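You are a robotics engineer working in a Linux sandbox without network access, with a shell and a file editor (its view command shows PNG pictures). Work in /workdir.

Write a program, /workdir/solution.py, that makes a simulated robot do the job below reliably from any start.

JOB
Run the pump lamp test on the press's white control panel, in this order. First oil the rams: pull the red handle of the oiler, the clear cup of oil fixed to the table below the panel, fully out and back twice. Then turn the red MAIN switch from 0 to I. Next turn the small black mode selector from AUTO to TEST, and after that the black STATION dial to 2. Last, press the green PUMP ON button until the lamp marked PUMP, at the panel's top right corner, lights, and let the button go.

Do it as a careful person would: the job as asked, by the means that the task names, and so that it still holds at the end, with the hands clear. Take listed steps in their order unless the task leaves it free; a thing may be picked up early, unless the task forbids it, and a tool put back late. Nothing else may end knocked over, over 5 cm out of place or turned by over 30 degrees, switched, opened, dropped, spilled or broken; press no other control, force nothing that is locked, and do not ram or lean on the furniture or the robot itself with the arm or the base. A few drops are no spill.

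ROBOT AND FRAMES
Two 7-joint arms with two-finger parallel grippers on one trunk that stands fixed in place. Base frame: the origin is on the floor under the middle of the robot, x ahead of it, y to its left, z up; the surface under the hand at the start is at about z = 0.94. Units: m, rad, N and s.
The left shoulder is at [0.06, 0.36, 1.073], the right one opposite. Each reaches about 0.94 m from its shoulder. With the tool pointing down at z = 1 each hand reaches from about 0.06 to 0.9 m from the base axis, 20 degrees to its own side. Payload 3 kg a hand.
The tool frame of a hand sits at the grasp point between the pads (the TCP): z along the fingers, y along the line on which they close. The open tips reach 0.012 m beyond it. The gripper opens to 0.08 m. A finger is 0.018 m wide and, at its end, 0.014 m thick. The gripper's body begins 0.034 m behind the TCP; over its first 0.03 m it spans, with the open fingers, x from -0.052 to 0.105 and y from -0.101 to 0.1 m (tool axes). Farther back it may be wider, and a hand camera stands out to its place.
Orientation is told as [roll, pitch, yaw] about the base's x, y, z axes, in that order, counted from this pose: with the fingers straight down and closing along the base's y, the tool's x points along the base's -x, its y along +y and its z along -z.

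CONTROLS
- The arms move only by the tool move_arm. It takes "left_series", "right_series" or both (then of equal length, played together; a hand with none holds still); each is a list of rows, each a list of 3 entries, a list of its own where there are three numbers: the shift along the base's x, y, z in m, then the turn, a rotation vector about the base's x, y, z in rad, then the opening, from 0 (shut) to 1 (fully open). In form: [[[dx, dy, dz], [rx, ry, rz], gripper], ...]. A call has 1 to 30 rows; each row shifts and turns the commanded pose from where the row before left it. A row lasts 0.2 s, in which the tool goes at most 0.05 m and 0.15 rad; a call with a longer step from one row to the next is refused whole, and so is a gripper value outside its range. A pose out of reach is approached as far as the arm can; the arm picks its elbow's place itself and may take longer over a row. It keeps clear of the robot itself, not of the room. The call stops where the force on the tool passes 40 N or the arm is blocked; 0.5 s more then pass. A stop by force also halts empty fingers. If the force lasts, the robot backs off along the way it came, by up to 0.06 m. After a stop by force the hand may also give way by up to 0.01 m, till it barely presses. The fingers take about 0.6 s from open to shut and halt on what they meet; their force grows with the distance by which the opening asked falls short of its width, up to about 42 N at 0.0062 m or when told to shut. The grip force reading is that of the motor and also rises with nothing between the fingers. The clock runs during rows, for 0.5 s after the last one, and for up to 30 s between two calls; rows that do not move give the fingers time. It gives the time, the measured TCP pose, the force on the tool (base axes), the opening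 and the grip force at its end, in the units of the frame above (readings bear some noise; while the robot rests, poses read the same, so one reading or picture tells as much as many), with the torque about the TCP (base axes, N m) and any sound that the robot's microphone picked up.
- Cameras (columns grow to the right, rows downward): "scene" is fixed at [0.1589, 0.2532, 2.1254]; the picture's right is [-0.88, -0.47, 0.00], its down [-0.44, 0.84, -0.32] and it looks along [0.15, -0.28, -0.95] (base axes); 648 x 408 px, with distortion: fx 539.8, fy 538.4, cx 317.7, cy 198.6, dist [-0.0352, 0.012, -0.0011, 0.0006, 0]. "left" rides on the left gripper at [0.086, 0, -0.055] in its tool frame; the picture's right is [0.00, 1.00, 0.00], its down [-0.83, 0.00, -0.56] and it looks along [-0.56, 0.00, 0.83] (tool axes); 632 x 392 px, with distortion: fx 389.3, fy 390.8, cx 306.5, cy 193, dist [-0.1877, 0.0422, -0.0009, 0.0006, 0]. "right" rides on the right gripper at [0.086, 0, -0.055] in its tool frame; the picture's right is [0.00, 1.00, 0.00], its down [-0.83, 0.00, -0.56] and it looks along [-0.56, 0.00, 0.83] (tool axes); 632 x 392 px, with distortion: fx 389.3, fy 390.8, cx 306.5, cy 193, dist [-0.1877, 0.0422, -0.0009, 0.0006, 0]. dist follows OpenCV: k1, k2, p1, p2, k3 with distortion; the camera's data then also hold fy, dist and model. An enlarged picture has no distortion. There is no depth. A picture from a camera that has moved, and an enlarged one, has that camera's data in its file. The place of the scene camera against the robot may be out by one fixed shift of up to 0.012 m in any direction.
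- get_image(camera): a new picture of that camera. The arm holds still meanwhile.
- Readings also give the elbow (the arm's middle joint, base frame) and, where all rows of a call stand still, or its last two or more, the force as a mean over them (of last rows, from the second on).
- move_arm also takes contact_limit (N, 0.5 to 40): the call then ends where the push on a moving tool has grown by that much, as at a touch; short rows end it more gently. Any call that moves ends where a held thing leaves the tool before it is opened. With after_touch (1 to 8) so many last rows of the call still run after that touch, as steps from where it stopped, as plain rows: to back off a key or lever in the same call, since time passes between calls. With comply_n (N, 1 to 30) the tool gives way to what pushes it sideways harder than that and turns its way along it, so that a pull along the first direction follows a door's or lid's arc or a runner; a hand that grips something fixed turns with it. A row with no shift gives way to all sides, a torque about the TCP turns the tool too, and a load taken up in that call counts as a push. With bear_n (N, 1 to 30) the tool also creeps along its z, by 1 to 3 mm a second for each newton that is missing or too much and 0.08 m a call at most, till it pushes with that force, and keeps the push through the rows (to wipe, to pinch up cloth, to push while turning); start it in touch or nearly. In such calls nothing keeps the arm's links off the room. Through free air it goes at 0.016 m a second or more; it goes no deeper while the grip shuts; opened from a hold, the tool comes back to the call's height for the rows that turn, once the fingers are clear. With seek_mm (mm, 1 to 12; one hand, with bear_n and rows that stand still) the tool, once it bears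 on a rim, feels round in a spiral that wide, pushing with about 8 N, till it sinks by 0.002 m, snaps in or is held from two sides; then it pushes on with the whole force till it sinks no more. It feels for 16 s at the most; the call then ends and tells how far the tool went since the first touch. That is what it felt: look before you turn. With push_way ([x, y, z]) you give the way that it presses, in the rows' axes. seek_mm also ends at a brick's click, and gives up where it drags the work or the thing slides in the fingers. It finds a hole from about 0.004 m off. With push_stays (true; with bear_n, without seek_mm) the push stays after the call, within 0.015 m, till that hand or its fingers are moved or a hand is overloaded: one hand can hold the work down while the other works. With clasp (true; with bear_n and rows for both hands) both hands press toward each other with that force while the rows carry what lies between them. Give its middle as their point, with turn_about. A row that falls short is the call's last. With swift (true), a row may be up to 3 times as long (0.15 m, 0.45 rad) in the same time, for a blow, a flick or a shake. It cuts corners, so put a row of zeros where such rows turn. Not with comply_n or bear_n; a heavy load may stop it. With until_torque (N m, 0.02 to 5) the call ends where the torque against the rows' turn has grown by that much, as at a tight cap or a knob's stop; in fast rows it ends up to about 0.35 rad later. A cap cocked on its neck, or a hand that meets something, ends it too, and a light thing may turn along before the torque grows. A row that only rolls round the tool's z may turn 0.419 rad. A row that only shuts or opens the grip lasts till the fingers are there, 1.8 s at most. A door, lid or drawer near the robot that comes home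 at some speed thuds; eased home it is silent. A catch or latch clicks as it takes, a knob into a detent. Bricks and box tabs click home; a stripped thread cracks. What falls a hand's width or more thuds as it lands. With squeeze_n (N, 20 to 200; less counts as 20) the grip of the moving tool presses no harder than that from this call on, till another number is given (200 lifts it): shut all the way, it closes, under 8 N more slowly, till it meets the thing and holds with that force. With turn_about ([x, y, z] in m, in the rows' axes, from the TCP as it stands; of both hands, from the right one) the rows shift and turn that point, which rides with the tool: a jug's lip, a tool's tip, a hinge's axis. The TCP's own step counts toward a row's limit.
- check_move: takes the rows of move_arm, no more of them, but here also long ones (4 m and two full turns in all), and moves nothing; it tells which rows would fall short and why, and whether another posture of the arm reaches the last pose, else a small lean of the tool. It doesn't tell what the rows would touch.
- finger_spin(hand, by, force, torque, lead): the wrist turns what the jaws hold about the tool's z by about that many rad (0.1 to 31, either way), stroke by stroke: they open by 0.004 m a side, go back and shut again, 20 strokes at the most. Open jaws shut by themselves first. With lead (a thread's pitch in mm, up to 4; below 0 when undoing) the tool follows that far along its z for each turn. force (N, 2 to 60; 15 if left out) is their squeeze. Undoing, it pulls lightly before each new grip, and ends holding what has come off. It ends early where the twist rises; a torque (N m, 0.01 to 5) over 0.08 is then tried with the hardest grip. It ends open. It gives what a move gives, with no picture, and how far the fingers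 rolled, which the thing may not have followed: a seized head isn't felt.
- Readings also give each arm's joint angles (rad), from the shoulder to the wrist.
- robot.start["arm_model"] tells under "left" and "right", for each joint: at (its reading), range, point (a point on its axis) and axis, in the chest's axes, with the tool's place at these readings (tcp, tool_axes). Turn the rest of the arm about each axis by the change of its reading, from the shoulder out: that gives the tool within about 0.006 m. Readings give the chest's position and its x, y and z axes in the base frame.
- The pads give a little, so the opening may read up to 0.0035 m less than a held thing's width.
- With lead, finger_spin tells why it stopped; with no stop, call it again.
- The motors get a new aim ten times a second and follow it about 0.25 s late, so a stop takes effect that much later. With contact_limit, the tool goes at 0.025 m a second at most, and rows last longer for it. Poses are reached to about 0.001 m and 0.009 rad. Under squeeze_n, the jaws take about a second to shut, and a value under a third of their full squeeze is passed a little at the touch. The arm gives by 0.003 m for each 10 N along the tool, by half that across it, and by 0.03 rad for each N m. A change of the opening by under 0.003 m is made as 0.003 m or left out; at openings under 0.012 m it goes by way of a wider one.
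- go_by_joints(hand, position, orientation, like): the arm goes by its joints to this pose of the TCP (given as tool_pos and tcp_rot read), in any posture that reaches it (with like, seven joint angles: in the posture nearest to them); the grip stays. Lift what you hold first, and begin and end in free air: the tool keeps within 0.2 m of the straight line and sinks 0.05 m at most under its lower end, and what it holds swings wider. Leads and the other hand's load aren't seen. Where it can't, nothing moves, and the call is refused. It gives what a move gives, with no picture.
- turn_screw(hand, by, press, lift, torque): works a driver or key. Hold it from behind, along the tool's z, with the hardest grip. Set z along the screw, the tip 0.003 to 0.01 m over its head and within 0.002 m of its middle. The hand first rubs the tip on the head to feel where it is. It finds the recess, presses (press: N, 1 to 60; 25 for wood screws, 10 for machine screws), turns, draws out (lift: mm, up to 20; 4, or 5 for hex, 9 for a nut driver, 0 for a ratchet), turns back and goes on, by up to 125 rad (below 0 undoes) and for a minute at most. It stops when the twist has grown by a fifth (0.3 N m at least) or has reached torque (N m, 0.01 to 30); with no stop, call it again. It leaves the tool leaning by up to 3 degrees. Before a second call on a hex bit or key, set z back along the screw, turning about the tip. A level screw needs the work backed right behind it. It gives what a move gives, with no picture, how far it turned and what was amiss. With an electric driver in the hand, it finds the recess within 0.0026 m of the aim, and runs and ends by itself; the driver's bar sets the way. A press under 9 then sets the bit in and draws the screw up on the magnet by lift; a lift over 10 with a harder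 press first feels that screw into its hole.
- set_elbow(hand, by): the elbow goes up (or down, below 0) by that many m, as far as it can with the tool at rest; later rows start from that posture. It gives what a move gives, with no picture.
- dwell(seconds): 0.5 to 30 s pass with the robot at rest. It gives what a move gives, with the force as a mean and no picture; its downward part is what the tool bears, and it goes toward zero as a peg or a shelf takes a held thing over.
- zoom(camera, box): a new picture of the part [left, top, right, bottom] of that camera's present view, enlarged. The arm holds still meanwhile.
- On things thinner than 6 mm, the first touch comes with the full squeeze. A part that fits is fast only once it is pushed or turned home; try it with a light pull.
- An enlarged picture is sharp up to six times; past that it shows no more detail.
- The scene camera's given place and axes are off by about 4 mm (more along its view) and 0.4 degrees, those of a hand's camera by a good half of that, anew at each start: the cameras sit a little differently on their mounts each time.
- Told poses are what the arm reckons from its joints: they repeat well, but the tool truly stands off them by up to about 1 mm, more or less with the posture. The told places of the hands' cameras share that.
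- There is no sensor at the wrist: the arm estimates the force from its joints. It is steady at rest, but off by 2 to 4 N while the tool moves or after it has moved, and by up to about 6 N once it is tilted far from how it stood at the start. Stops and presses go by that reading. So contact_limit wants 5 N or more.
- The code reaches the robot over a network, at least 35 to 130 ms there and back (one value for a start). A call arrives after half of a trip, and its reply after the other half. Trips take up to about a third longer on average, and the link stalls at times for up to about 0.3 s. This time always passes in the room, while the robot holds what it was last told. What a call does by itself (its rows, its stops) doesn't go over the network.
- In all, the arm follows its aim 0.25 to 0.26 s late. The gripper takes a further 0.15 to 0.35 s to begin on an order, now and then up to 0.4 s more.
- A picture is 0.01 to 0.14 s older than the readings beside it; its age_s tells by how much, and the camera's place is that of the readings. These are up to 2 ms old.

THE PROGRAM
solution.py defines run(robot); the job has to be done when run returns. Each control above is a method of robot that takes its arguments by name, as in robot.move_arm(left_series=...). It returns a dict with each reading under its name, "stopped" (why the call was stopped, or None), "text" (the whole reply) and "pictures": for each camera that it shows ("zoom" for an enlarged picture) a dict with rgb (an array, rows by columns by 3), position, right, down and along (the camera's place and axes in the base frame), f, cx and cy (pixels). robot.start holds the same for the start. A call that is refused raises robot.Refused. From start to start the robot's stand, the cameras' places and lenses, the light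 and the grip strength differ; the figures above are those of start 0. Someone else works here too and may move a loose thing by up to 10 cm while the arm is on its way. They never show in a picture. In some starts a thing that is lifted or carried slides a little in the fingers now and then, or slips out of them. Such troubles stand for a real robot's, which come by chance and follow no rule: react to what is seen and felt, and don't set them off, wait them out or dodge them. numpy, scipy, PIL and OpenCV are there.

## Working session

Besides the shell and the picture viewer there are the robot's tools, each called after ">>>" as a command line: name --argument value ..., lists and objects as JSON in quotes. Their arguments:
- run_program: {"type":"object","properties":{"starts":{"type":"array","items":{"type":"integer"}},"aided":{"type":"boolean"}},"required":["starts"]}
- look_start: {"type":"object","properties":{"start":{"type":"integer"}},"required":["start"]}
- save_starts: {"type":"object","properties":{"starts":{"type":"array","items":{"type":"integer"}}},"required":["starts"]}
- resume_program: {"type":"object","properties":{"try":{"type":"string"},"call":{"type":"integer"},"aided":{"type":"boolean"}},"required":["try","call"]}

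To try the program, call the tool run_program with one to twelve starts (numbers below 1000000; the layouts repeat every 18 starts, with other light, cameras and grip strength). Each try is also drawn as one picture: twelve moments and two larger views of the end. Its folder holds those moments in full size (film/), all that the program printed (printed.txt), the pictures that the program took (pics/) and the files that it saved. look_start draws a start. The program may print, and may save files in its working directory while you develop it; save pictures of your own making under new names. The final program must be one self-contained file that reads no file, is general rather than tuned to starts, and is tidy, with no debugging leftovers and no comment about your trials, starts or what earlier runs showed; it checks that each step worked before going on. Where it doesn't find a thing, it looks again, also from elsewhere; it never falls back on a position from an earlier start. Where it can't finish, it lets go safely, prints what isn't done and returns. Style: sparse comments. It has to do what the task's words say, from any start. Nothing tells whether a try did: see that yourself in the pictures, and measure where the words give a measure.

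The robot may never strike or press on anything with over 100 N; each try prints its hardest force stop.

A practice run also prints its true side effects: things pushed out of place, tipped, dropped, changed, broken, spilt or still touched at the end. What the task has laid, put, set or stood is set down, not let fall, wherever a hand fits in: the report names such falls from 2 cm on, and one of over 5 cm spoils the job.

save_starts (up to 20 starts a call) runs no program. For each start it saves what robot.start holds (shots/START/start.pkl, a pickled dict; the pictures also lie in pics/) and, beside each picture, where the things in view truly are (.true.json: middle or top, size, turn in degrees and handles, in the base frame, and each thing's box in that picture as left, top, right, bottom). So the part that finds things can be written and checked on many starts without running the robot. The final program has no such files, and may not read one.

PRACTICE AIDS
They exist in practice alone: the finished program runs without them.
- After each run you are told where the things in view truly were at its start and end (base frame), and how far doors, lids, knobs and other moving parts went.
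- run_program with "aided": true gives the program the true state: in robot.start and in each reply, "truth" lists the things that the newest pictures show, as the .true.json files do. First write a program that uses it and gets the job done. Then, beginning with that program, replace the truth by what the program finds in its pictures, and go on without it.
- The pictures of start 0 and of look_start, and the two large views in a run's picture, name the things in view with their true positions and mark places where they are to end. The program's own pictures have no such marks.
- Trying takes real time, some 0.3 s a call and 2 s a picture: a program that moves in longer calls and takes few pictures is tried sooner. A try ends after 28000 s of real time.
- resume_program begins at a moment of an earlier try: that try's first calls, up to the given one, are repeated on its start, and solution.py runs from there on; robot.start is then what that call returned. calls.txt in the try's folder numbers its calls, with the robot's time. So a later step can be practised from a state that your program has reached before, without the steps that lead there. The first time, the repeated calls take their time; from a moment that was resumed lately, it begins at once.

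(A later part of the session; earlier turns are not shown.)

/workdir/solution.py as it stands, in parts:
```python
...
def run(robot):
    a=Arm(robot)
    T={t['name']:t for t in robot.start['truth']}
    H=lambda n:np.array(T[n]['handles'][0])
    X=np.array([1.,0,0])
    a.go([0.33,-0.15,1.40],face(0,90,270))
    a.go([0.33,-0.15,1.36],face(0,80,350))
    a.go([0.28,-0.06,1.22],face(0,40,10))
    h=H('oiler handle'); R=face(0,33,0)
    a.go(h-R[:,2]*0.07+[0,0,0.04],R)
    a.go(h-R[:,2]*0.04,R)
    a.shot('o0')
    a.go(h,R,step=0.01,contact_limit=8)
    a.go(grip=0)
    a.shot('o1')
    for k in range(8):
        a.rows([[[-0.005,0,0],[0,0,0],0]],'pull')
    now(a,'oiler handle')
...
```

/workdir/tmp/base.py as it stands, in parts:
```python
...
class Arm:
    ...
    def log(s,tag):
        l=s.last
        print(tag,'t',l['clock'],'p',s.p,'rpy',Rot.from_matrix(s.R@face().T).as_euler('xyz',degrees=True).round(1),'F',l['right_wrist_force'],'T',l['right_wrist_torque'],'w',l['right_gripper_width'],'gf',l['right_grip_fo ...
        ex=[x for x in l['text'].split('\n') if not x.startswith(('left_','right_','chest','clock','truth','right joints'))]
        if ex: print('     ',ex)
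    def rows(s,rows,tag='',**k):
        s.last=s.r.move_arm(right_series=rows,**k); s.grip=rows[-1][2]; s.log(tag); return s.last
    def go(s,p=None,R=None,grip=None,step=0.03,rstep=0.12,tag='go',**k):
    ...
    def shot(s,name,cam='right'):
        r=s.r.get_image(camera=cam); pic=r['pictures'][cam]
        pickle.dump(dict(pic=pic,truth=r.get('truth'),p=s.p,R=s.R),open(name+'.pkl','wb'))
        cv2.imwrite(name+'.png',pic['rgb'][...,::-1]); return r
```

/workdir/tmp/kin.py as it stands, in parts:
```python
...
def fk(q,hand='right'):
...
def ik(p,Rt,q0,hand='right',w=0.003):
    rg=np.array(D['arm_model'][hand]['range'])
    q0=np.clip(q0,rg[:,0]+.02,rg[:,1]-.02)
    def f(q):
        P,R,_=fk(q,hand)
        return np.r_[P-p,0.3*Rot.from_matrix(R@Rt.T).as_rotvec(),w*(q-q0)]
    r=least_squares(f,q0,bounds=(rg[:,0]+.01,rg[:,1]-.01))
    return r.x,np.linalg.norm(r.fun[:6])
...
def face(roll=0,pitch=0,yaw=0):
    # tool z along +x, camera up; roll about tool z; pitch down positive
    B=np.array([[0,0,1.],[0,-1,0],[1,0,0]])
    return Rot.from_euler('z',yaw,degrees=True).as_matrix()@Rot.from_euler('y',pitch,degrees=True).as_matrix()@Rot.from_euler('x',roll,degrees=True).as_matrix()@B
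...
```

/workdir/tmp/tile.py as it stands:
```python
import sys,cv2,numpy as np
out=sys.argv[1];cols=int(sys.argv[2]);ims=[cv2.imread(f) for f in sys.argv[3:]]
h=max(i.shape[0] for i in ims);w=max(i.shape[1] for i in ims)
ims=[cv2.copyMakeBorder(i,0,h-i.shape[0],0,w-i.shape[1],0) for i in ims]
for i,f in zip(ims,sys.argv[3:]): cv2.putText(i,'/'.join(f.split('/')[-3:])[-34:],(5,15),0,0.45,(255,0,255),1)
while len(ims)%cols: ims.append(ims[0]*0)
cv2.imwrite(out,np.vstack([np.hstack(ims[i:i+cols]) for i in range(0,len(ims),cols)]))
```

View /workdir/tmp/t.png

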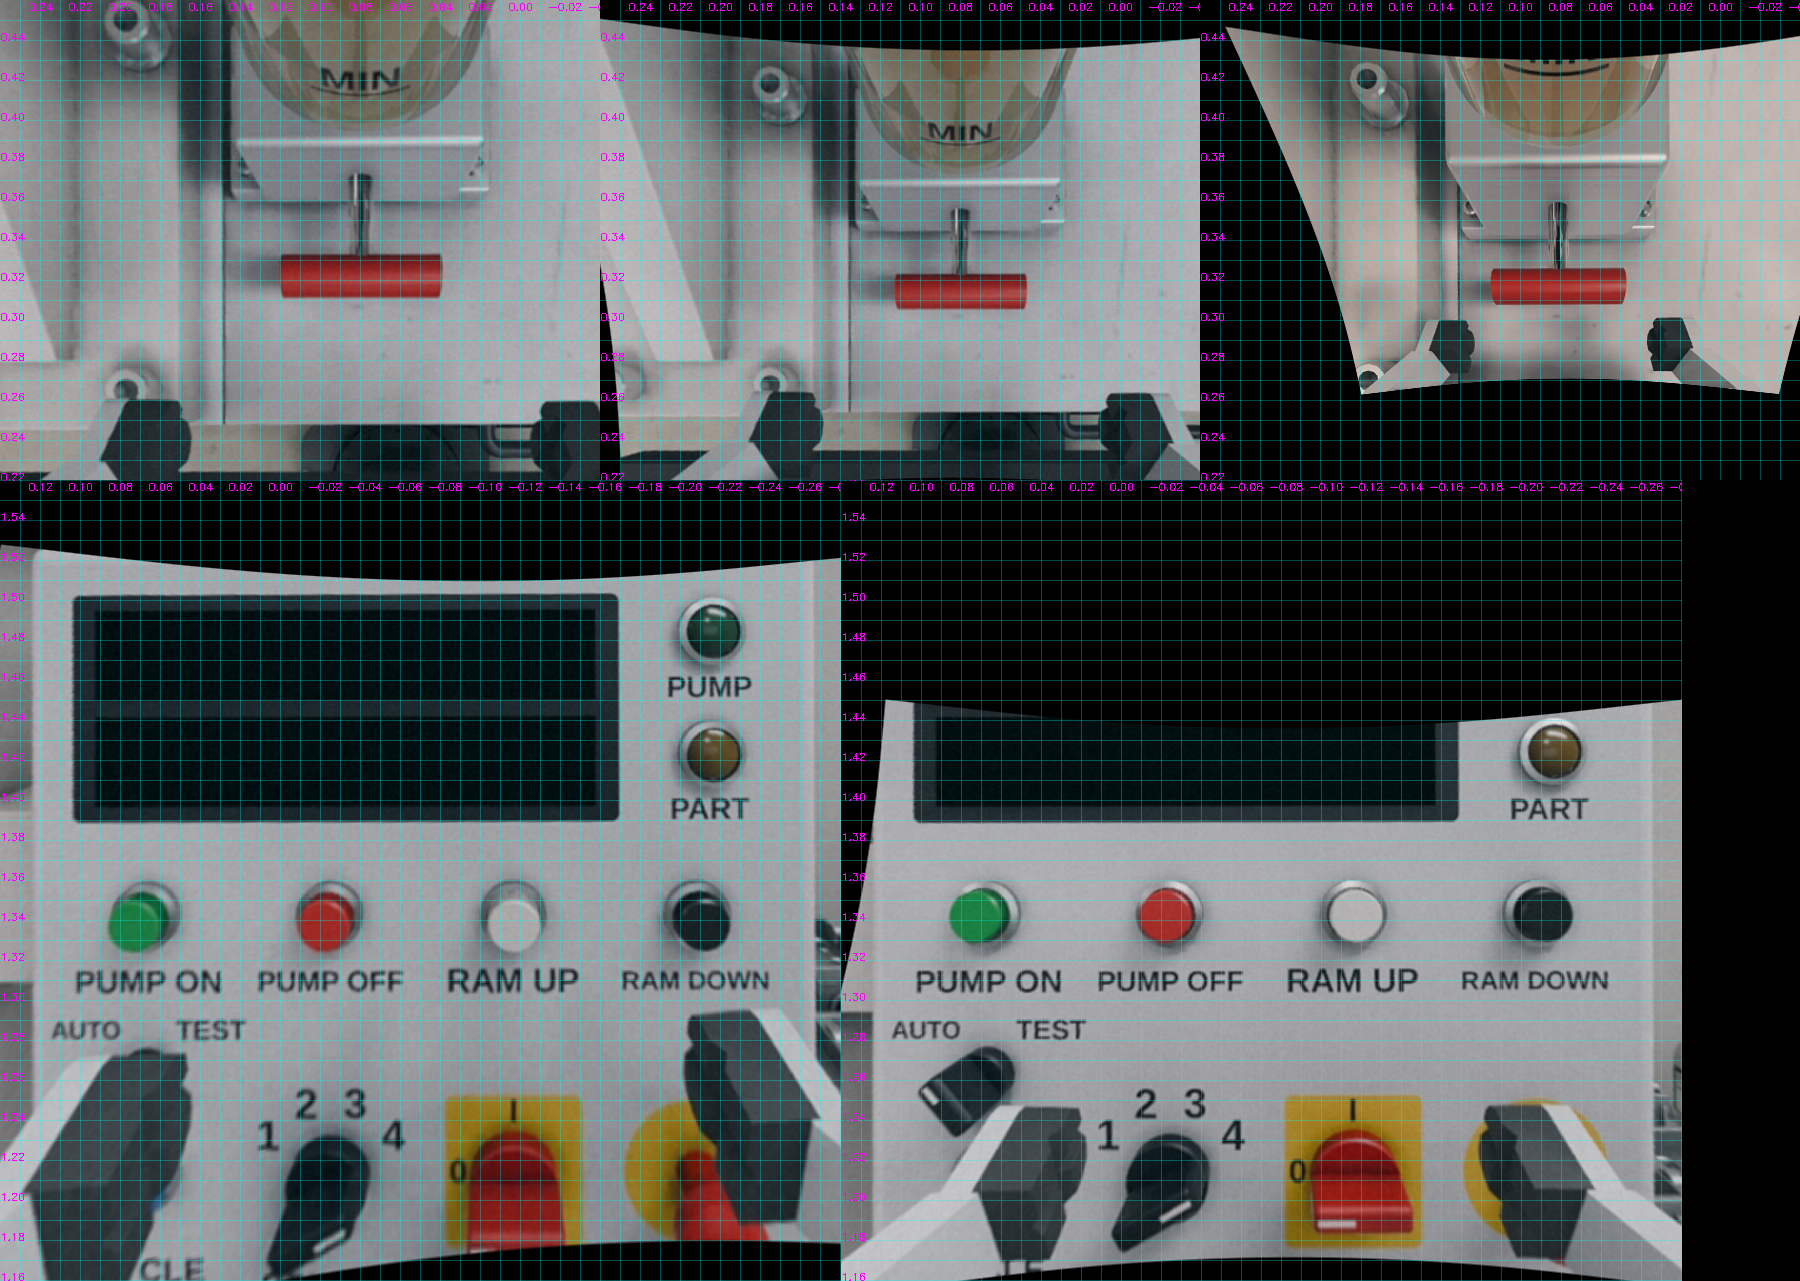

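```bash
cd /workdir/tmp; cat > clear.py <<'E'
import numpy as np
from kin import *
def boxpts(x,y,z,n=7):
    return np.array(np.meshgrid(np.linspace(*x,n),np.linspace(*y,2*n+1),np.linspace(*z,n))).reshape(3,-1).T
def cyl(r,z):
    a=np.linspace(0,6.28,24); return np.array([[r*np.cos(t),r*np.sin(t),zz] for t in a for zz in np.linspace(*z,6)])
HAND=np.vstack([boxpts((-.025,.025),(-.104,.104),(-.085,-.034)),boxpts((-.033,.033),(-.06,.06),(-.11,-.034)),boxpts((.03,.11),(-.022,.022),(-.09,-.034)),boxpts((-.052,0),(-.03,.03),(-.11,-.034)),cyl(.05,(-.26,-.1))])
def sdbox(P,lo,hi):
    d=np.maximum(np.array(lo)-P,P-np.array(hi)); return np.linalg.norm(np.maximum(d,0),axis=1)+np.minimum(d.max(1),0)
def sdcyl(P,r,z0,z1):
    d=np.c_[np.hypot(P[:,0]-.4,P[:,1]-.08)-r,np.maximum(z0-P[:,2],P[:,2]-z1)]; return np.linalg.norm(np.maximum(d,0),axis=1)+np.minimum(d.max(1),0)
def clear(p,R,H=HAND):
    P=H@R.T+p
    return dict(table=sdbox(P,(.247,-1,0),(1,1,.94)).min(),plate=sdbox(P,(.247,.15,0),(1,1,.96)).min(),gus=sdbox(P,(.27,.215,0),(1,.25,1.2)).min(),
       base=sdbox(P,(.355,.035,.9),(.445,.125,1.01)).min(),cup=sdcyl(P,.041,1,1.124).min(),lid=min(sdcyl(P,.046,1.124,1.146).min(),sdcyl(P,.014,1.124,1.164).min()))
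def grasp(pitch,tilt,side):
    return face(0,pitch,0)@Rot.from_euler('z',side*90,degrees=True).as_matrix()@Rot.from_euler('y',side*-tilt,degrees=True).as_matrix()
if __name__=='__main__':
  np.set_printoptions(precision=2,suppress=True,linewidth=200)
  for side in (1,-1):
    for tilt in (0,15,30,45,60,75):
        best=[]
        for pitch in range(10,95,5):
            R=grasp(pitch,tilt,side)
            if R[1,2]<-0.01: R=grasp(pitch,-tilt,side)
            p=np.array([.315,.08-.02,.985])
            c=clear(p,R); best.append((min(c.values()),pitch,R,c))
        m,pitch,R,c=max(best,key=lambda b:b[0])
        q,e=ik(p,R,np.array([.9,-.1,.4,2.45,-1.3,1.,-.9+side*1.5]))
        print(side,tilt,pitch,'%.3f'%m,{k:round(v,3) for k,v in c.items()},'z',R[:,2],'x',R[:,0],q,'%.4f'%e,fk(q)[2][5])
E
python3 clear.py
```

```text
1 0 35 0.004 {'table': np.float64(0.004), 'plate': np.float64(0.043), 'gus': np.float64(0.103), 'base': np.float64(0.052), 'cup': np.float64(0.012), 'lid': np.float64(0.032)} z [ 0.82  0.   -0.57] x [ 0. -1.  0.] [ 0.87 -0.06  0.37  2.51 -1.35  0.9   0.7 ] 0.0000 [ 0.18 -0.01  1.15]
1 15 40 0.005 {'table': np.float64(0.005), 'plate': np.float64(0.058), 'gus': np.float64(0.114), 'base': np.float64(0.042), 'cup': np.float64(0.007), 'lid': np.float64(0.028)} z [ 0.74  0.26 -0.62] x [ 0.2  -0.97 -0.17] [ 0.82 -0.14  0.28  2.59 -1.63  0.54  0.84] 0.0000 [ 0.22 -0.05  1.15]
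1 30 45 0.003 {'table': np.float64(0.004), 'plate': np.float64(0.075), 'gus': np.float64(0.127), 'base': np.float64(0.031), 'cup': np.float64(0.003), 'lid': np.float64(0.027)} z [ 0.61  0.5  -0.61] x [ 0.35 -0.87 -0.35] [ 0.86 -0.13  0.12  2.55 -2.19  0.28  1.3 ] 0.0002 [ 0.26 -0.06  1.16]
1 45 40 -0.008 {'table': np.float64(-0.008), 'plate': np.float64(0.088), 'gus': np.float64(0.142), 'base': np.float64(0.027), 'cup': np.float64(0.015), 'lid': np.float64(0.034)} z [ 0.54  0.71 -0.45] x [ 0.54 -0.71 -0.45] [ 1.37 -0.16 -0.35  2.6  -2.85  0.42  1.84] 0.0008 [ 0.24 -0.07  1.15]
1 60 35 -0.021 {'table': np.float64(-0.021), 'plate': np.float64(0.1), 'gus': np.float64(0.158), 'base': np.float64(0.022), 'cup': np.float64(0.022), 'lid': np.float64(0.038)} z [ 0.41  0.87 -0.29] x [ 0.71 -0.5  -0.5 ] [ 2.23 -1.72 -1.76  2.72 -2.85  0.76  0.12] 0.0053 [ 0.3  -0.16  1.01]
1 75 35 -0.029 {'table': np.float64(-0.029), 'plate': np.float64(0.114), 'gus': np.float64(0.174), 'base': np.float64(0.015), 'cup': np.float64(0.019), 'lid': np.float64(0.042)} z [ 0.21  0.97 -0.15] x [ 0.79 -0.26 -0.55] [ 2.23 -1.72 -1.8   2.57 -2.85  0.36  0.06] 0.0148 [ 0.35 -0.16  0.99]
-1 0 35 0.004 {'table': np.float64(0.004), 'plate': np.float64(0.026), 'gus': np.float64(0.045), 'base': np.float64(0.052), 'cup': np.float64(0.012), 'lid': np.float64(0.032)} z [ 0.82  0.   -0.57] x [0. 1. 0.] [ 0.87 -0.06  0.37  2.51 -1.35  0.9  -2.44] 0.0000 [ 0.18 -0.01  1.15]
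-1 15 40 0.005 {'table': np.float64(0.005), 'plate': np.float64(0.046), 'gus': np.float64(0.058), 'base': np.float64(0.042), 'cup': np.float64(0.007), 'lid': np.float64(0.028)} z [ 0.74  0.26 -0.62] x [-0.2   0.97  0.17] [ 0.82 -0.14  0.28  2.59 -1.63  0.54 -2.3 ] 0.0000 [ 0.22 -0.05  1.15]
-1 30 45 0.003 {'table': np.float64(0.004), 'plate': np.float64(0.069), 'gus': np.float64(0.077), 'base': np.float64(0.031), 'cup': np.float64(0.003), 'lid': np.float64(0.027)} z [ 0.61  0.5  -0.61] x [-0.35  0.87  0.35] [ 0.85 -0.13  0.13  2.55 -2.19  0.28 -1.84] 0.0002 [ 0.26 -0.06  1.16]
-1 45 50 0.001 {'table': np.float64(0.002), 'plate': np.float64(0.093), 'gus': np.float64(0.101), 'base': np.float64(0.021), 'cup': np.float64(0.001), 'lid': np.float64(0.031)} z [ 0.45  0.71 -0.54] x [-0.45  0.71  0.54] [ 1.94 -0.22 -0.97  2.53 -2.85  0.28 -1.31] 0.0006 [ 0.28 -0.07  1.16]
-1 60 60 -0.001 {'table': np.float64(0.004), 'plate': np.float64(0.109), 'gus': np.float64(0.129), 'base': np.float64(0.012), 'cup': np.float64(-0.001), 'lid': np.float64(0.046)} z [ 0.25  0.87 -0.43] x [-0.43  0.5   0.75] [ 2.32 -1.18 -1.63  2.59 -2.68  0.41 -2.28] 0.0002 [ 0.35 -0.15  1.07]
-1 75 90 0.004 {'table': np.float64(0.004), 'plate': np.float64(0.127), 'gus': np.float64(0.159), 'base': np.float64(0.004), 'cup': np.float64(0.006), 'lid': np.float64(0.032)} z [ 0.    0.97 -0.26] x [-0.    0.26  0.97] [ 2.28 -1.64 -1.84  2.51 -2.4   0.19 -2.55] 0.0002 [ 0.36 -0.16  0.97]
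```

```bash
cd /workdir; cat tmp/base.py > solution.py; cat >> solution.py <<'E'
def truth(r,name):
    for t in r.get('truth',[]):
        if t['name']==name: return t
def now(a,name):
    r=a.r.get_image(camera='right'); t=truth(r,name); print('   NOW',name,t and t['now'])
def run(robot):
    a=Arm(robot)
    T={t['name']:t for t in robot.start['truth']}
    H=lambda n:np.array(T[n]['handles'][0])
    X=np.array([1.,0,0]);Z=np.array([0,0,1.]);Y=np.array([0,1.,0])
    a.go([0.33,-0.15,1.40],face(0,90,270))
    a.go([0.26,-0.06,1.22],face(-90,50,0),grip=0)
    h=H('oiler handle')-Y*0.019; R=face(-90,38,0)
    a.go(h-Y*0.11+Z*0.05,R)
    a.go(h-Y*0.11+Z*0.03,R)
    a.go(h-Y*0.11-Z*0.03,R,step=0.003,contact_limit=6,tag='TABLE')
    a.go(h-Y*0.11+Z*0.03-X*0.03,R)
    a.go(h+Z*0.03-X*0.03,R)
    a.go(h+Z*0.03+X*0.03,R,step=0.003,contact_limit=6,tag='CUP')
    a.go(h+Z*0.04-X*0.03,R)
    a.go(h-R[:,2]*0.04,R,grip=0.45)
    a.go(h-R[:,2]*0.035,R)
    a.shot('o0')
    a.go(h-R[:,2]*0.002,R,step=0.005,contact_limit=8)
    a.rows([[[0,0,0],[0,0,0],0]],'shut')
    a.shot('o1')
    for k in range(9):
        a.rows([[[-0.0043,0,0],[0,0,0],0]],'pull')
    now(a,'oiler handle')
    a.shot('o2')
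    for k in range(9):
        a.rows([[[0.0043,0,0],[0,0,0],0]],'push')
    now(a,'oiler handle')
    a.rows([[[-0.002,0,0],[0,0,0],0]]*15,'pull2')
    now(a,'oiler handle')
    a.rows([[[0,0,0],[0,0,0],0.45]],'open')
    now(a,'oiler handle')
    a.last=robot.dwell(seconds=2); a.log('dwell')
    now(a,'oiler handle')
    a.go(a.p-R[:,2]*0.04,R)
    now(a,'oiler handle')
E
```

```text
(no output)
```

>>> run_program --starts '[14]' --aided true

```text
start 14: the program ran to its end; ended at 54 s after 44 calls; force stops 1, the hardest at 40 N; side effects: none; picture: runs/006_start14/film.png
truly, at the start (base frame, m): oiler handle middle [0.325, 0.08, 0.985], slid to -0.0 (shut 0.0, open 0.035); main switch middle [0.537, -0.116, 1.216], turned to -90.0 degrees (shut -90.0, open 0.0); mode selector middle [0.535, 0.067, 1.265], turned to -40.0 degrees (shut -40.0, open 40.0); station selector middle [0.537, -0.024, 1.216], turned to 60.0 degrees (shut -60.0, open 60.0); pump on button middle [0.544, 0.067, 1.345], slid to -0.0 (shut 0.0, open 0.005); ram up button middle [0.544, -0.116, 1.345], slid to -0.0 (shut 0.0, open 0.005); pump off button middle [0.544, -0.024, 1.345], slid to -0.0 (shut 0.0, open 0.005); ram down button middle [0.544, -0.207, 1.345], slid to -0.0 (shut 0.0, open 0.005); cycle button middle [0.544, 0.067, 1.216], slid to -0.0 (shut 0.0, open 0.005); oiler lid middle [0.4, 0.08, 1.144], turned 0.0 degrees; emergency stop button middle [0.527, -0.207, 1.216], slid to 0.0 (shut 0.0, open 0.008); oil pad tin middle [0.6, -0.03, 0.948], turned 0.0 degrees
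truly, at the end (base frame, m): oiler handle middle [0.325, 0.08, 0.985], slid to -0.0 (shut 0.0, open 0.035); main switch middle [0.537, -0.116, 1.216], turned to -90.0 degrees (shut -90.0, open 0.0); mode selector middle [0.535, 0.067, 1.265], turned to -40.0 degrees (shut -40.0, open 40.0); station selector middle [0.537, -0.024, 1.216], turned to 60.0 degrees (shut -60.0, open 60.0); pump on button middle [0.544, 0.067, 1.345], slid to -0.0 (shut 0.0, open 0.005); oiler lid middle [0.4, 0.08, 1.144], turned 0.0 degrees; punch drawer middle [0.394, -0.105, 0.8], slid to 0.0 (shut 0.0, open 0.4); oil pad tin middle [0.6, -0.03, 0.948], turned 0.0 degrees; felt oiling block middle [0.59, -0.18, 0.961], turned 80.0 degrees; emergency stop button middle [0.527, -0.207, 1.216], slid to 0.0 (shut 0.0, open 0.008); pump off button middle [0.544, -0.024, 1.345], slid to -0.0 (shut 0.0, open 0.005); gauge drawer middle [0.394, -0.105, 0.64], slid to 0.0 (shut 0.0, open 0.4); ram up button middle [0.544, -0.116, 1.345], slid to -0.0 (shut 0.0, open 0.005)
truly, parts that move: oiler handle slides from 0 (shut) to 35 (open) mm: -0 at the start, -0 to 4.4 on the way, -0 at the end; main switch turns from -90 (shut) to 0 (open) degrees: -90 at the start, -90 to -90 on the way, -90 at the end; mode selector turns from -40 (shut) to 40 (open) degrees: -40 at the start, -40 to -40 on the way, -40 at the end; station selector turns from -60 (shut) to 60 (open) degrees: 60 at the start, 60 to 60 on the way, 60 at the end; pump on button slides from 0 (shut) to 5 (open) mm: -0 at the start, -0 to -0 on the way, -0 at the end; ram up button slides from 0 (shut) to 5 (open) mm: -0 at the start, -0 to -0 on the way, -0 at the end; pump off button slides from 0 (shut) to 5 (open) mm: -0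 at the start, -0 to -0 on the way, -0 at the end; ram down button slides from 0 (shut) to 5 (open) mm: -0 at the start, -0 to -0 on the way, -0 at the end
] stop None
      ["right hand out of reach, approached as far as the arm can: row 1 (row 1: the arm would meet the robot's body; short by 0.004 m and 0.0 rad)", 'stops so far: 1, the hardest at 40 N']
push t 43.6 p [0.3213 0.0495 1.0208] rpy [-89.9  37.9   0.5] F [-0.9, -0.7, -0.8] T [0.1, 0.01, 0.14] w 0.0 gf 23.4 q [-0.26, -1.573, 1.532, 2.543, 1.157, 0.749, 2.068] stop None
      ["right hand out of reach, approached as far as the arm can: row 1 (row 1: the arm would meet the robot's body; short by 0.004 m and 0.0 rad)", 'stops so far: 1, the hardest at 40 N']
push t 44.4 p [0.3213 0.0495 1.0208] rpy [-89.9  37.9   0.5] F [-0.9, -0.9, -0.7] T [0.12, 0.03, 0.16] w 0.0 gf 23.4 q [-0.26, -1.573, 1.532, 2.543, 1.157, 0.749, 2.068] stop None
      ["right hand out of reach, approached as far as the arm can: row 1 (row 1: the arm would meet the robot's body; short by 0.004 m and 0.0 rad)", 'stops so far: 1, the hardest at 40 N']
push t 45.2 p [0.3213 0.0495 1.0208] rpy [-89.9  37.9   0.5] F [-0.8, -0.8, -0.6] T [0.11, 0.03, 0.14] w 0.0 gf 24.0 q [-0.26, -1.573, 1.532, 2.543, 1.157, 0.749, 2.068] stop None
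      ["right hand out of reach, approached as far as the arm can: row 1 (row 1: the arm would meet the robot's body; short by 0.004 m and 0.0 rad)", 'stops so far: 1, the hardest at 40 N']
   NOW oiler handle -0.0
pull2 t 49.0 p [0.3074 0.0496 1.0207] rpy [-89.9  37.9   0.5] F [0.2, -1.1, -1.4] T [0.02, -0.09, -0.06] w 0.0 gf 23.4 q [-0.223, -1.662, 1.522, 2.548, 1.192, 0.836, 2.072] stop None
      ['stops so far: 1, the hardest at 40 N']
   NOW oiler handle -0.0
open t 50.4 p [0.3074 0.0496 1.0207] rpy [-89.9  37.9   0.5] F [0.3, -1.2, -1.3] T [0.02, -0.08, -0.05] w 0.0361 gf 0.0 q [-0.223, -1.662, 1.522, 2.548, 1.192, 0.836, 2.072] stop None
      ['stops so far: 1, the hardest at 40 N']
   NOW oiler handle -0.0
dwell t 53.1 p [0.3074 0.0496 1.0207] rpy [-89.9  37.9   0.5] F [0.2, -1.3, -1.4] T [0.03, -0.09, -0.06] w 0.0361 gf 0.1 q [-0.223, -1.662, 1.522, 2.548, 1.192, 0.836, 2.072] stop None
      ['stops so far: 1, the hardest at 40 N']
   NOW oiler handle -0.0
go t 54.0 p [0.3074 0.0496 1.0207] rpy [-89.9  37.9   0.5] F [0.2, -1.2, -1.5] T [0.03, -0.09, -0.06] w 0.0361 gf 0.2 q [-0.223, -1.662, 1.522, 2.548, 1.192, 0.836, 2.072] stop None
      ["right hand out of reach, approached as far as the arm can: row 1 (row 1: the arm would meet the robot's body; short by 0.02 m and 0.0 rad)", 'stops so far: 1, the hardest at 40 N']
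   NOW oiler handle -0.0
```

```bash
cd /workdir; sed -e 's/ stop None//' runs/006_start14/printed.txt | cut -c1-225 | head -34
```

```text
go t 3.5 p [ 0.3295 -0.1491  1.4008] rpy [-153.4   89.7  116.6] F [0.1, 0.7, 2.9] T [-0.12, -0.17, -0.01] w 0.0801 gf 0.0 q [0.792, -0.487, -0.079, 1.682, -0.035, 1.943, -0.86]
go t 9.6 p [ 0.2594 -0.0608  1.2197] rpy [-89.8  50.2   0.2] F [0.2, -1.0, -0.2] T [-0.03, 0.01, 0.02] w 0.0 gf 22.2 q [-0.031, -1.419, 0.812, 2.555, 0.565, 1.18, 1.984]
go t 11.6 p [ 0.3142 -0.0488  1.0347] rpy [-90.1  37.9   0. ] F [-0.8, -1.5, -0.3] T [0.12, -0.04, 0.05] w 0.0 gf 22.5 q [-0.044, -1.419, 1.457, 2.841, 1.054, 0.597, 2.033]
go t 12.4 p [ 0.3151 -0.0486  1.015 ] rpy [-90.1  37.9   0. ] F [-0.4, -0.9, -1.2] T [0.1, -0.29, -0.03] w 0.0 gf 22.1 q [-0.054, -1.393, 1.525, 2.847, 1.101, 0.55, 2.044]
TABLE t 16.7 p [ 0.3147 -0.0486  0.969 ] rpy [-89.6  38.1   0.4] F [-0.1, -0.5, -0.8] T [0.13, -0.13, -0.01] w 0.0 gf 21.9 q [-0.089, -1.396, 1.698, 2.836, 1.283, 0.497, 2.026] stop stopped in row 18 (right hand): the force o
      ["stopped in row 18 (right hand): the force on the tool changed by as much as was asked; the commanded pose now lies on the row's line, as far along as the tool got"]
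go t 17.7 p [ 0.2855 -0.0486  1.014 ] rpy [-90.   38.1  -0.2] F [-0.8, 0.3, -0.1] T [0.12, -0.14, -0.13] w 0.0 gf 22.3 q [0.056, -1.602, 1.545, 2.861, 1.168, 0.77, 2.072]
go t 18.9 p [0.2871 0.0237 1.0158] rpy [-90.4  38.4   0. ] F [-0.6, -1.1, -0.3] T [-0.08, -0.1, 0.1] w 0.0 gf 21.7 q [-0.113, -1.724, 1.529, 2.635, 1.215, 0.902, 2.072]
      ['right hand out of reach, approached as far as the arm can: row 3 (row 3: joint 2, 7 at its end (1 is at the shoulder); short by 0.01 m and 0.017 rad)']
CUP t 24.2 p [0.3247 0.0474 1.016 ] rpy [-90.   38.1   0.3] F [-0.5, -1.2, -0.8] T [-0.01, -0.07, -0.01] w 0.0 gf 22.2 q [-0.267, -1.559, 1.546, 2.546, 1.162, 0.731, 2.063]
go t 25.0 p [0.3172 0.0501 1.0173] rpy [-89.9  38.1   0.4] F [-0.3, -1.4, -0.7] T [0.12, -0.14, -0.02] w 0.0 gf 22.5 q [-0.251, -1.606, 1.538, 2.543, 1.178, 0.778, 2.068]
      ["right hand out of reach, approached as far as the arm can: row 1 (row 1: the arm would meet the robot's body; short by 0.013 m and 0.0 rad)"]
go t 26.3 p [0.3193 0.0499 1.0234] rpy [-89.6  37.6   0.5] F [7.0, -0.1, 17.5] T [0.08, -0.09, -0.1] w 0.033 gf 0.0 q [-0.255, -1.606, 1.525, 2.543, 1.173, 0.775, 2.065]
      ["right hand out of reach, approached as far as the arm can: row 1 (row 1: the arm would meet the robot's body; short by 0.018 m and 0.0 rad)"]
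go t 27.2 p [0.3192 0.0499 1.0234] rpy [-89.6  37.5   0.5] F [6.6, -0.3, 17.4] T [0.09, -0.09, -0.09] w 0.033 gf 0.0 q [-0.255, -1.607, 1.525, 2.543, 1.173, 0.775, 2.065]
      ["right hand out of reach, approached as far as the arm can: row 1 (row 1: the arm would meet the robot's body; short by 0.019 m and 0.0 rad)"]
go t 28.2 p [0.3192 0.0499 1.0234] rpy [-89.6  37.5   0.5] F [6.6, -0.2, 17.1] T [0.08, -0.1, -0.11] w 0.033 gf 0.2 q [-0.255, -1.607, 1.525, 2.543, 1.173, 0.775, 2.065]
      ["right hand out of reach, approached as far as the arm can: row 1 (row 1: the arm would meet the robot's body; short by 0.005 m and 0.0 rad)"]
shut t 29.3 p [0.3178 0.0496 1.0207] rpy [-89.9  37.9   0.5] F [-0.2, -0.5, 0.7] T [0.01, 0.01, -0.13] w 0.0221 gf 0.0 q [-0.251, -1.606, 1.529, 2.543, 1.173, 0.778, 2.065] stop stopped in row 1 (right hand): the force on the
      ['stops so far: 1, the hardest at 40 N', 'stopped in row 1 (right hand): the force on the tool passed its limit at 40 N (the readings are from after the stop); the commanded pose is now the measured one']
pull t 30.8 p [0.3137 0.0501 1.0207] rpy [-89.9  37.9   0.5] F [-0.6, -0.3, -0.1] T [0.0, -0.02, -0.01] w 0.0 gf 23.3 q [-0.239, -1.607, 1.529, 2.546, 1.166, 0.785, 2.075]
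      ['stops so far: 1, the hardest at 40 N']
pull t 31.6 p [0.3093 0.0492 1.0206] rpy [-89.9  37.9   0.5] F [-0.3, -1.4, -0.1] T [0.07, -0.02, 0.09] w 0.0 gf 23.8 q [-0.227, -1.648, 1.524, 2.55, 1.187, 0.82, 2.072]
      ['stops so far: 1, the hardest at 40 N']
pull t 32.4 p [0.3075 0.0496 1.0207] rpy [-89.9  37.9   0.5] F [-0.1, -1.8, -0.4] T [0.05, -0.01, 0.11] w 0.0 gf 23.9 q [-0.223, -1.66, 1.522, 2.55, 1.192, 0.834, 2.072]
      ['stops so far: 1, the hardest at 40 N']
pull t 33.3 p [0.3075 0.0495 1.0206] rpy [-89.9  37.9   0.5] F [-0.2, -1.8, -0.4] T [0.05, -0.02, 0.11] w 0.0 gf 24.0 q [-0.223, -1.66, 1.522, 2.55, 1.192, 0.834, 2.072]
      ["right hand out of reach, approached as far as the arm can: row 1 (row 1: the arm would meet the robot's body; short by 0.004 m and 0.0 rad)", 'stops so far: 1, the hardest at 40 N']
pull t 34.1 p [0.3075 0.0495 1.0206] rpy [-89.9  37.9   0.5] F [-0.1, -1.9, -0.4] T [0.06, -0.02, 0.11] w 0.0 gf 23.4 q [-0.223, -1.66, 1.522, 2.55, 1.192, 0.834, 2.072]
      ["right hand out of reach, approached as far as the arm can: row 1 (row 1: the arm would meet the robot's body; short by 0.004 m and 0.0 rad)", 'stops so far: 1, the hardest at 40 N']
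pull t 35.0 p [0.3075 0.0495 1.0207] rpy [-89.9  37.9   0.5] F [-0.2, -1.9, -0.4] T [0.06, -0.02, 0.11] w 0.0 gf 23.8 q [-0.223, -1.66, 1.522, 2.55, 1.192, 0.834, 2.072]
      ["right hand out of reach, approached as far as the arm can: row 1 (row 1: the arm would meet the robot's body; short by 0.004 m and 0.0 rad)", 'stops so far: 1, the hardest at 40 N']
pull t 35.8 p [0.3075 0.0495 1.0206] rpy [-89.9  37.9   0.5] F [-0.1, -1.7, -0.5] T [0.04, -0.02, 0.09] w 0.0 gf 23.4 q [-0.223, -1.66, 1.522, 2.55, 1.192, 0.834, 2.072]
      ["right hand out of reach, approached as far as the arm can: row 1 (row 1: the arm would meet the robot's body; short by 0.004 m and 0.0 rad)", 'stops so far: 1, the hardest at 40 N']
```

```bash
cd /workdir; python3 - <<'E'
s=open('solution.py').read()
s=s.replace("    a.go([0.26,-0.06,1.22],face(-90,50,0),grip=0)\n","    a.go([0.33,-0.15,1.36],face(0,80,350))\n    a.go([0.28,-0.06,1.22],face(0,40,10))\n    a.go([0.28,-0.06,1.18],face(-90,40,0),grip=0)\n")
open('solution.py','w').write(s)
E
```

```text
(no output)
```

>>> run_program --starts '[14]' --aided true

```text
start 14: the program ran to its end; ended at 57 s after 46 calls; force stops 1, the hardest at 40 N; side effects: none; picture: runs/007_start14/film.png
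truly, at the start (base frame, m): oiler handle middle [0.325, 0.08, 0.985], slid to -0.0 (shut 0.0, open 0.035); main switch middle [0.537, -0.116, 1.216], turned to -90.0 degrees (shut -90.0, open 0.0); mode selector middle [0.535, 0.067, 1.265], turned to -40.0 degrees (shut -40.0, open 40.0); station selector middle [0.537, -0.024, 1.216], turned to 60.0 degrees (shut -60.0, open 60.0); pump on button middle [0.544, 0.067, 1.345], slid to -0.0 (shut 0.0, open 0.005); ram up button middle [0.544, -0.116, 1.345], slid to -0.0 (shut 0.0, open 0.005); pump off button middle [0.544, -0.024, 1.345], slid to -0.0 (shut 0.0, open 0.005); ram down button middle [0.544, -0.207, 1.345], slid to -0.0 (shut 0.0, open 0.005); cycle button middle [0.544, 0.067, 1.216], slid to -0.0 (shut 0.0, open 0.005); oiler lid middle [0.4, 0.08, 1.144], turned 0.0 degrees; emergency stop button middle [0.527, -0.207, 1.216], slid to 0.0 (shut 0.0, open 0.008); oil pad tin middle [0.6, -0.03, 0.948], turned 0.0 degrees
truly, at the end (base frame, m): oiler handle middle [0.325, 0.08, 0.985], slid to -0.0 (shut 0.0, open 0.035); main switch middle [0.537, -0.116, 1.216], turned to -90.0 degrees (shut -90.0, open 0.0); mode selector middle [0.535, 0.067, 1.265], turned to -40.0 degrees (shut -40.0, open 40.0); station selector middle [0.537, -0.024, 1.216], turned to 60.0 degrees (shut -60.0, open 60.0); pump on button middle [0.544, 0.067, 1.345], slid to -0.0 (shut 0.0, open 0.005); oiler lid middle [0.4, 0.08, 1.144], turned 0.0 degrees; punch drawer middle [0.394, -0.105, 0.8], slid to 0.0 (shut 0.0, open 0.4); oil pad tin middle [0.6, -0.03, 0.948], turned 0.0 degrees; felt oiling block middle [0.59, -0.18, 0.961], turned 80.0 degrees; pump off button middle [0.544, -0.024, 1.345], slid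 to -0.0 (shut 0.0, open 0.005); gauge drawer middle [0.394, -0.105, 0.64], slid to 0.0 (shut 0.0, open 0.4); emergency stop button middle [0.527, -0.207, 1.216], slid to 0.0 (shut 0.0, open 0.008)
truly, parts that move: oiler handle slides from 0 (shut) to 35 (open) mm: -0 at the start, -0 to 29.3 on the way, -0 at the end; main switch turns from -90 (shut) to 0 (open) degrees: -90 at the start, -90 to -90 on the way, -90 at the end; mode selector turns from -40 (shut) to 40 (open) degrees: -40 at the start, -40 to -40 on the way, -40 at the end; station selector turns from -60 (shut) to 60 (open) degrees: 60 at the start, 60 to 60 on the way, 60 at the end; pump on button slides from 0 (shut) to 5 (open) mm: -0 at the start, -0 to -0 on the way, -0 at the end; ram up button slides from 0 (shut) to 5 (open) mm: -0 at the start, -0 to -0 on the way, -0 at the end; pump off button slides from 0 (shut) to 5 (open) mm: -0 at the start, -0 to -0 on the way, -0 at the end; ram down button slides from 0 (shut) to 5 (open) mm: -0 at the start, -0 to -0 on the way, -0 at the end
7] stop None
      ['stops so far: 1, the hardest at 40 N']
push t 43.2 p [0.297  0.0607 0.9859] rpy [-89.9  38.1   0.1] F [11.9, 1.4, -1.0] T [0.01, -0.34, 0.17] w 0.0174 gf 30.9 q [1.243, -0.086, 0.031, 2.522, -1.279, 0.901, -2.478] stop None
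      ['stops so far: 1, the hardest at 40 N']
push t 44.0 p [0.3002 0.0607 0.9859] rpy [-89.9  38.1   0.1] F [10.5, 0.8, -1.0] T [-0.05, -0.28, -0.02] w 0.0174 gf 31.3 q [1.239, -0.084, 0.028, 2.519, -1.286, 0.895, -2.48] stop None
      ['stops so far: 1, the hardest at 40 N']
push t 44.8 p [0.3038 0.0608 0.9858] rpy [-89.9  38.1   0.1] F [8.3, 0.8, -1.1] T [0.11, -0.29, 0.07] w 0.0174 gf 30.7 q [1.234, -0.08, 0.023, 2.517, -1.292, 0.89, -2.482] stop None
      ['stops so far: 1, the hardest at 40 N']
push t 45.6 p [0.3074 0.0606 0.9857] rpy [-89.9  38.1   0.1] F [6.5, 1.0, -0.7] T [0.0, -0.04, -0.02] w 0.0174 gf 31.1 q [1.229, -0.077, 0.019, 2.513, -1.299, 0.885, -2.484] stop None
      ['stops so far: 1, the hardest at 40 N']
push t 46.5 p [0.3109 0.0607 0.9857] rpy [-89.9  38.1   0.1] F [5.1, 0.6, -0.7] T [-0.31, -0.12, -0.09] w 0.0174 gf 30.3 q [1.223, -0.075, 0.016, 2.51, -1.304, 0.88, -2.487] stop None
      ['stops so far: 1, the hardest at 40 N']
push t 47.3 p [0.3122 0.0607 0.9859] rpy [-89.9  38.1   0.2] F [-0.7, -0.8, -0.8] T [-0.19, -0.06, -0.09] w 0.0174 gf 30.8 q [1.22, -0.073, 0.014, 2.508, -1.306, 0.876, -2.489] stop None
      ['stops so far: 1, the hardest at 40 N']
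   NOW oiler handle -0.0
pull2 t 51.1 p [0.2906 0.0609 0.9859] rpy [-89.9  38.1   0.1] F [15.9, 1.4, -0.1] T [-0.14, 0.04, -0.05] w 0.0174 gf 31.3 q [1.243, -0.091, 0.049, 2.527, -1.269, 0.911, -2.475] stop None
      ['stops so far: 1, the hardest at 40 N']
   NOW oiler handle 0.022
open t 52.9 p [0.2901 0.0608 0.9859] rpy [-89.9  38.   -0. ] F [0.3, -2.1, -0.9] T [0.1, -0.17, 0.14] w 0.0364 gf 0.0 q [1.241, -0.091, 0.051, 2.527, -1.269, 0.911, -2.473] stop None
      ['stops so far: 1, the hardest at 40 N']
   NOW oiler handle -0.0
dwell t 55.7 p [0.2901 0.0608 0.9859] rpy [-89.9  38.    0.1] F [0.3, -2.0, -0.8] T [0.1, -0.17, 0.12] w 0.0364 gf 0.0 q [1.241, -0.091, 0.051, 2.527, -1.269, 0.911, -2.473] stop None
      ['stops so far: 1, the hardest at 40 N']
   NOW oiler handle -0.0
go t 56.9 p [0.2513 0.0607 1.0103] rpy [-89.9  38.    0.6] F [-0.6, -0.7, -0.5] T [0.05, -0.2, -0.03] w 0.0364 gf 0.0 q [1.288, -0.173, 0.108, 2.548, -1.164, 0.981, -2.52] stop None
      ['stops so far: 1, the hardest at 40 N']
   NOW oiler handle -0.0
```

```bash
cd /workdir; sed -e 's/ stop None//' runs/007_start14/printed.txt | cut -c1-225 | head -50;  python3 tmp/tile.py tmp/t.png 3 runs/007_start14/o?.png
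```

```text
go t 3.5 p [ 0.3298 -0.1494  1.4005] rpy [-143.1   89.7  126.9] F [0.1, 0.4, 2.6] T [0.09, -0.05, -0.06] w 0.0801 gf 0.0 q [0.792, -0.485, -0.08, 1.682, -0.035, 1.943, -0.862]
go t 6.5 p [ 0.3298 -0.149   1.359 ] rpy [ 0.6 79.9 -9.4] F [0.5, -0.4, 0.6] T [0.17, 0.0, 0.0] w 0.0801 gf 0.0 q [1.133, -0.653, -0.213, 1.937, -0.293, 1.759, -2.075]
go t 8.6 p [ 0.2794 -0.0605  1.2199] rpy [ 0.1 39.8  9.9] F [-1.3, -1.3, -1.1] T [0.03, -0.16, 0.13] w 0.0801 gf 0.0 q [1.138, -0.902, 0.058, 2.674, -0.824, 1.0, -1.798]
go t 11.8 p [ 0.2797 -0.0599  1.1798] rpy [-90.4  40.2  -0.3] F [0.5, -0.3, -0.3] T [0.0, -0.11, -0.07] w 0.0 gf 22.2 q [1.368, -0.799, -0.066, 2.665, -0.97, 1.208, -3.06]
go t 13.5 p [ 0.3146 -0.0495  1.0339] rpy [-89.7  37.8   0.3] F [-0.9, -1.2, 0.5] T [0.03, -0.05, 0.14] w 0.0 gf 22.4 q [1.26, -0.51, -0.14, 2.81, -1.321, 0.894, -2.656]
go t 14.3 p [ 0.3159 -0.05    1.0156] rpy [-89.8  38.2   0.2] F [-0.7, -0.1, -0.1] T [-0.06, -0.07, -0.13] w 0.0 gf 22.2 q [1.246, -0.463, -0.143, 2.817, -1.36, 0.862, -2.602]
TABLE t 18.4 p [ 0.3149 -0.0486  0.9701] rpy [-89.9  38.3   0.3] F [-1.4, -0.2, -0.4] T [-0.04, -0.03, 0.06] w 0.0101 gf 0.1 q [1.225, -0.33, -0.136, 2.817, -1.475, 0.813, -2.436] stop stopped in row 18 (right hand): the forc
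      ['stops so far: 1, the hardest at 40 N', 'stopped in row 18 (right hand): the force on the tool passed its limit at 40 N (the readings are from after the stop); the commanded pose is now the measured one']
go t 19.5 p [ 0.2849 -0.0491  1.0152] rpy [-89.9  37.9   0.4] F [-0.4, -1.3, -0.2] T [0.06, -0.03, -0.03] w 0.0 gf 0.1 q [1.278, -0.503, -0.068, 2.852, -1.281, 0.913, -2.59]
      ['stops so far: 1, the hardest at 40 N']
go t 20.9 p [0.2851 0.0607 1.015 ] rpy [-90.   38.   -0.5] F [-0.2, -0.8, -0.8] T [0.07, -0.09, -0.04] w 0.0 gf 0.0 q [1.304, -0.152, 0.01, 2.519, -1.204, 0.956, -2.548]
      ['stops so far: 1, the hardest at 40 N']
CUP t 24.9 p [0.3297 0.0612 1.0151] rpy [-89.9  37.7   0.2] F [-1.9, -1.4, 0.0] T [0.11, -0.33, -0.09] w 0.0 gf 0.0 q [1.237, -0.117, -0.038, 2.487, -1.285, 0.88, -2.574] stop stopped in row 17 (right hand): the force on the 
      ['stops so far: 1, the hardest at 40 N', "stopped in row 17 (right hand): the force on the tool changed by as much as was asked; the commanded pose now lies on the row's line, as far along as the tool got"]
go t 26.2 p [0.285  0.0604 1.0247] rpy [-90.3  38.3  -0.3] F [-0.3, -0.5, 0.4] T [0.0, 0.05, -0.07] w 0.0 gf 0.1 q [1.285, -0.176, 0.028, 2.52, -1.183, 0.958, -2.585]
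      ['stops so far: 1, the hardest at 40 N']
go t 27.6 p [0.2834 0.0607 1.0099] rpy [-90.1  37.7  -0.2] F [0.2, -0.7, 0.1] T [0.1, -0.01, -0.03] w 0.0361 gf 0.1 q [1.281, -0.145, 0.035, 2.525, -1.216, 0.951, -2.534]
      ['stops so far: 1, the hardest at 40 N']
go t 28.4 p [0.288  0.0618 1.0066] rpy [-90.1  38.2  -0.2] F [0.4, -0.7, 0.0] T [0.15, 0.15, -0.02] w 0.0361 gf 0.0 q [1.274, -0.134, 0.028, 2.52, -1.22, 0.935, -2.536]
      ['stops so far: 1, the hardest at 40 N']
go t 30.6 p [0.3125 0.0608 0.9858] rpy [-89.8  38.2   0.4] F [-0.2, -2.4, 0.2] T [0.14, 0.09, 0.25] w 0.0361 gf 0.0 q [1.234, -0.073, -0.002, 2.51, -1.307, 0.873, -2.491]
      ['stops so far: 1, the hardest at 40 N']
shut t 31.9 p [0.3124 0.0608 0.9857] rpy [-89.8  38.2   0.4] F [-0.7, -2.6, 0.3] T [0.1, 0.32, 0.29] w 0.0174 gf 30.8 q [1.234, -0.073, -0.002, 2.51, -1.307, 0.873, -2.491]
      ['stops so far: 1, the hardest at 40 N']
pull t 32.9 p [0.3115 0.0607 0.9858] rpy [-89.8  38.2   0.4] F [6.8, 0.1, 0.4] T [0.2, -0.01, 0.29] w 0.0174 gf 30.4 q [1.234, -0.075, 0.002, 2.51, -1.306, 0.874, -2.489]
      ['stops so far: 1, the hardest at 40 N']
pull t 33.7 p [0.3083 0.0606 0.9857] rpy [-89.7  38.2   0.3] F [8.4, 0.0, 0.2] T [0.19, 0.11, -0.06] w 0.0174 gf 30.3 q [1.237, -0.077, 0.005, 2.513, -1.3, 0.881, -2.487]
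      ['stops so far: 1, the hardest at 40 N']
pull t 34.5 p [0.3052 0.061  0.9858] rpy [-89.7  38.2   0.3] F [10.0, 0.1, 0.4] T [0.03, -0.02, 0.07] w 0.0174 gf 31.1 q [1.241, -0.08, 0.01, 2.515, -1.295, 0.887, -2.484]
      ['stops so far: 1, the hardest at 40 N']
pull t 35.3 p [0.3016 0.0607 0.9858] rpy [-89.8  38.1   0.2] F [11.2, 0.7, 0.2] T [-0.12, -0.03, -0.01] w 0.0174 gf 31.1 q [1.244, -0.082, 0.017, 2.519, -1.288, 0.892, -2.482]
      ['stops so far: 1, the hardest at 40 N']
pull t 36.2 p [0.2972 0.0609 0.9858] rpy [-89.8  38.1   0.2] F [13.2, 3.1, 0.2] T [0.12, -0.13, 0.2] w 0.0174 gf 31.2 q [1.25, -0.086, 0.024, 2.522, -1.281, 0.899, -2.478]
      ['stops so far: 1, the hardest at 40 N']
pull t 37.0 p [0.2938 0.0607 0.986 ] rpy [-89.8  38.1   0.1] F [14.5, 3.6, 0.4] T [0.08, -0.17, 0.14] w 0.0174 gf 31.0 q [1.253, -0.089, 0.03, 2.525, -1.276, 0.906, -2.477]
      ['stops so far: 1, the hardest at 40 N']
pull t 37.8 p [0.2899 0.0606 0.9858] rpy [-89.8  38.1   0.1] F [16.4, 4.1, 0.2] T [-0.01, 0.1, -0.02] w 0.0174 gf 30.9 q [1.258, -0.093, 0.035, 2.527, -1.269, 0.911, -2.473]
      ['stops so far: 1, the hardest at 40 N']
pull t 38.7 p [0.2868 0.061  0.9858] rpy [-89.8  38.1   0.1] F [18.0, 4.8, -0.3] T [0.1, 0.07, -0.03] w 0.0174 gf 30.7 q [1.262, -0.094, 0.04, 2.531, -1.264, 0.916, -2.471]
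      ['stops so far: 1, the hardest at 40 N']
pull t 39.5 p [0.2834 0.0608 0.986 ] rpy [-89.8  38.1   0.1] F [19.7, 5.8, -0.8] T [0.32, -0.02, -0.05] w 0.0174 gf 31.3 q [1.265, -0.096, 0.045, 2.532, -1.257, 0.922, -2.47]
      ['stops so far: 1, the hardest at 40 N']
   NOW oiler handle 0.0293
push t 40.6 p [0.2862 0.0607 0.9858] rpy [-89.9  38.1   0.1] F [17.1, 2.6, 0.5] T [0.11, 0.16, -0.01] w 0.0174 gf 31.0 q [1.26, -0.094, 0.042, 2.531, -1.262, 0.918, -2.471]
      ['stops so far: 1, the hardest at 40 N']
push t 41.5 p [0.2898 0.0606 0.986 ] rpy [-89.9  38.1   0.1] F [15.3, 2.7, 0.2] T [-0.13, 0.09, -0.05] w 0.0174 gf 30.9 q [1.255, -0.091, 0.038, 2.527, -1.269, 0.913, -2.473]
      ['stops so far: 1, the hardest at 40 N']
push t 42.3 p [0.2934 0.0606 0.9856] rpy [-89.9  38.1   0.1] F [13.4, 2.2, -0.4] T [-0.18, 0.04, 0.08] w 0.0174 gf 30.8 q [1.25, -0.089, 0.035, 2.524, -1.274, 0.906, -2.477]
      ['stops so far: 1, the hardest at 40 N']
push t 43.2 p [0.297  0.0607 0.9859] rpy [-89.9  38.1   0.1] F [11.9, 1.4, -1.0] T [0.01, -0.34, 0.17] w 0.0174 gf 30.9 q [1.243, -0.086, 0.031, 2.522, -1.279, 0.901, -2.478]
```

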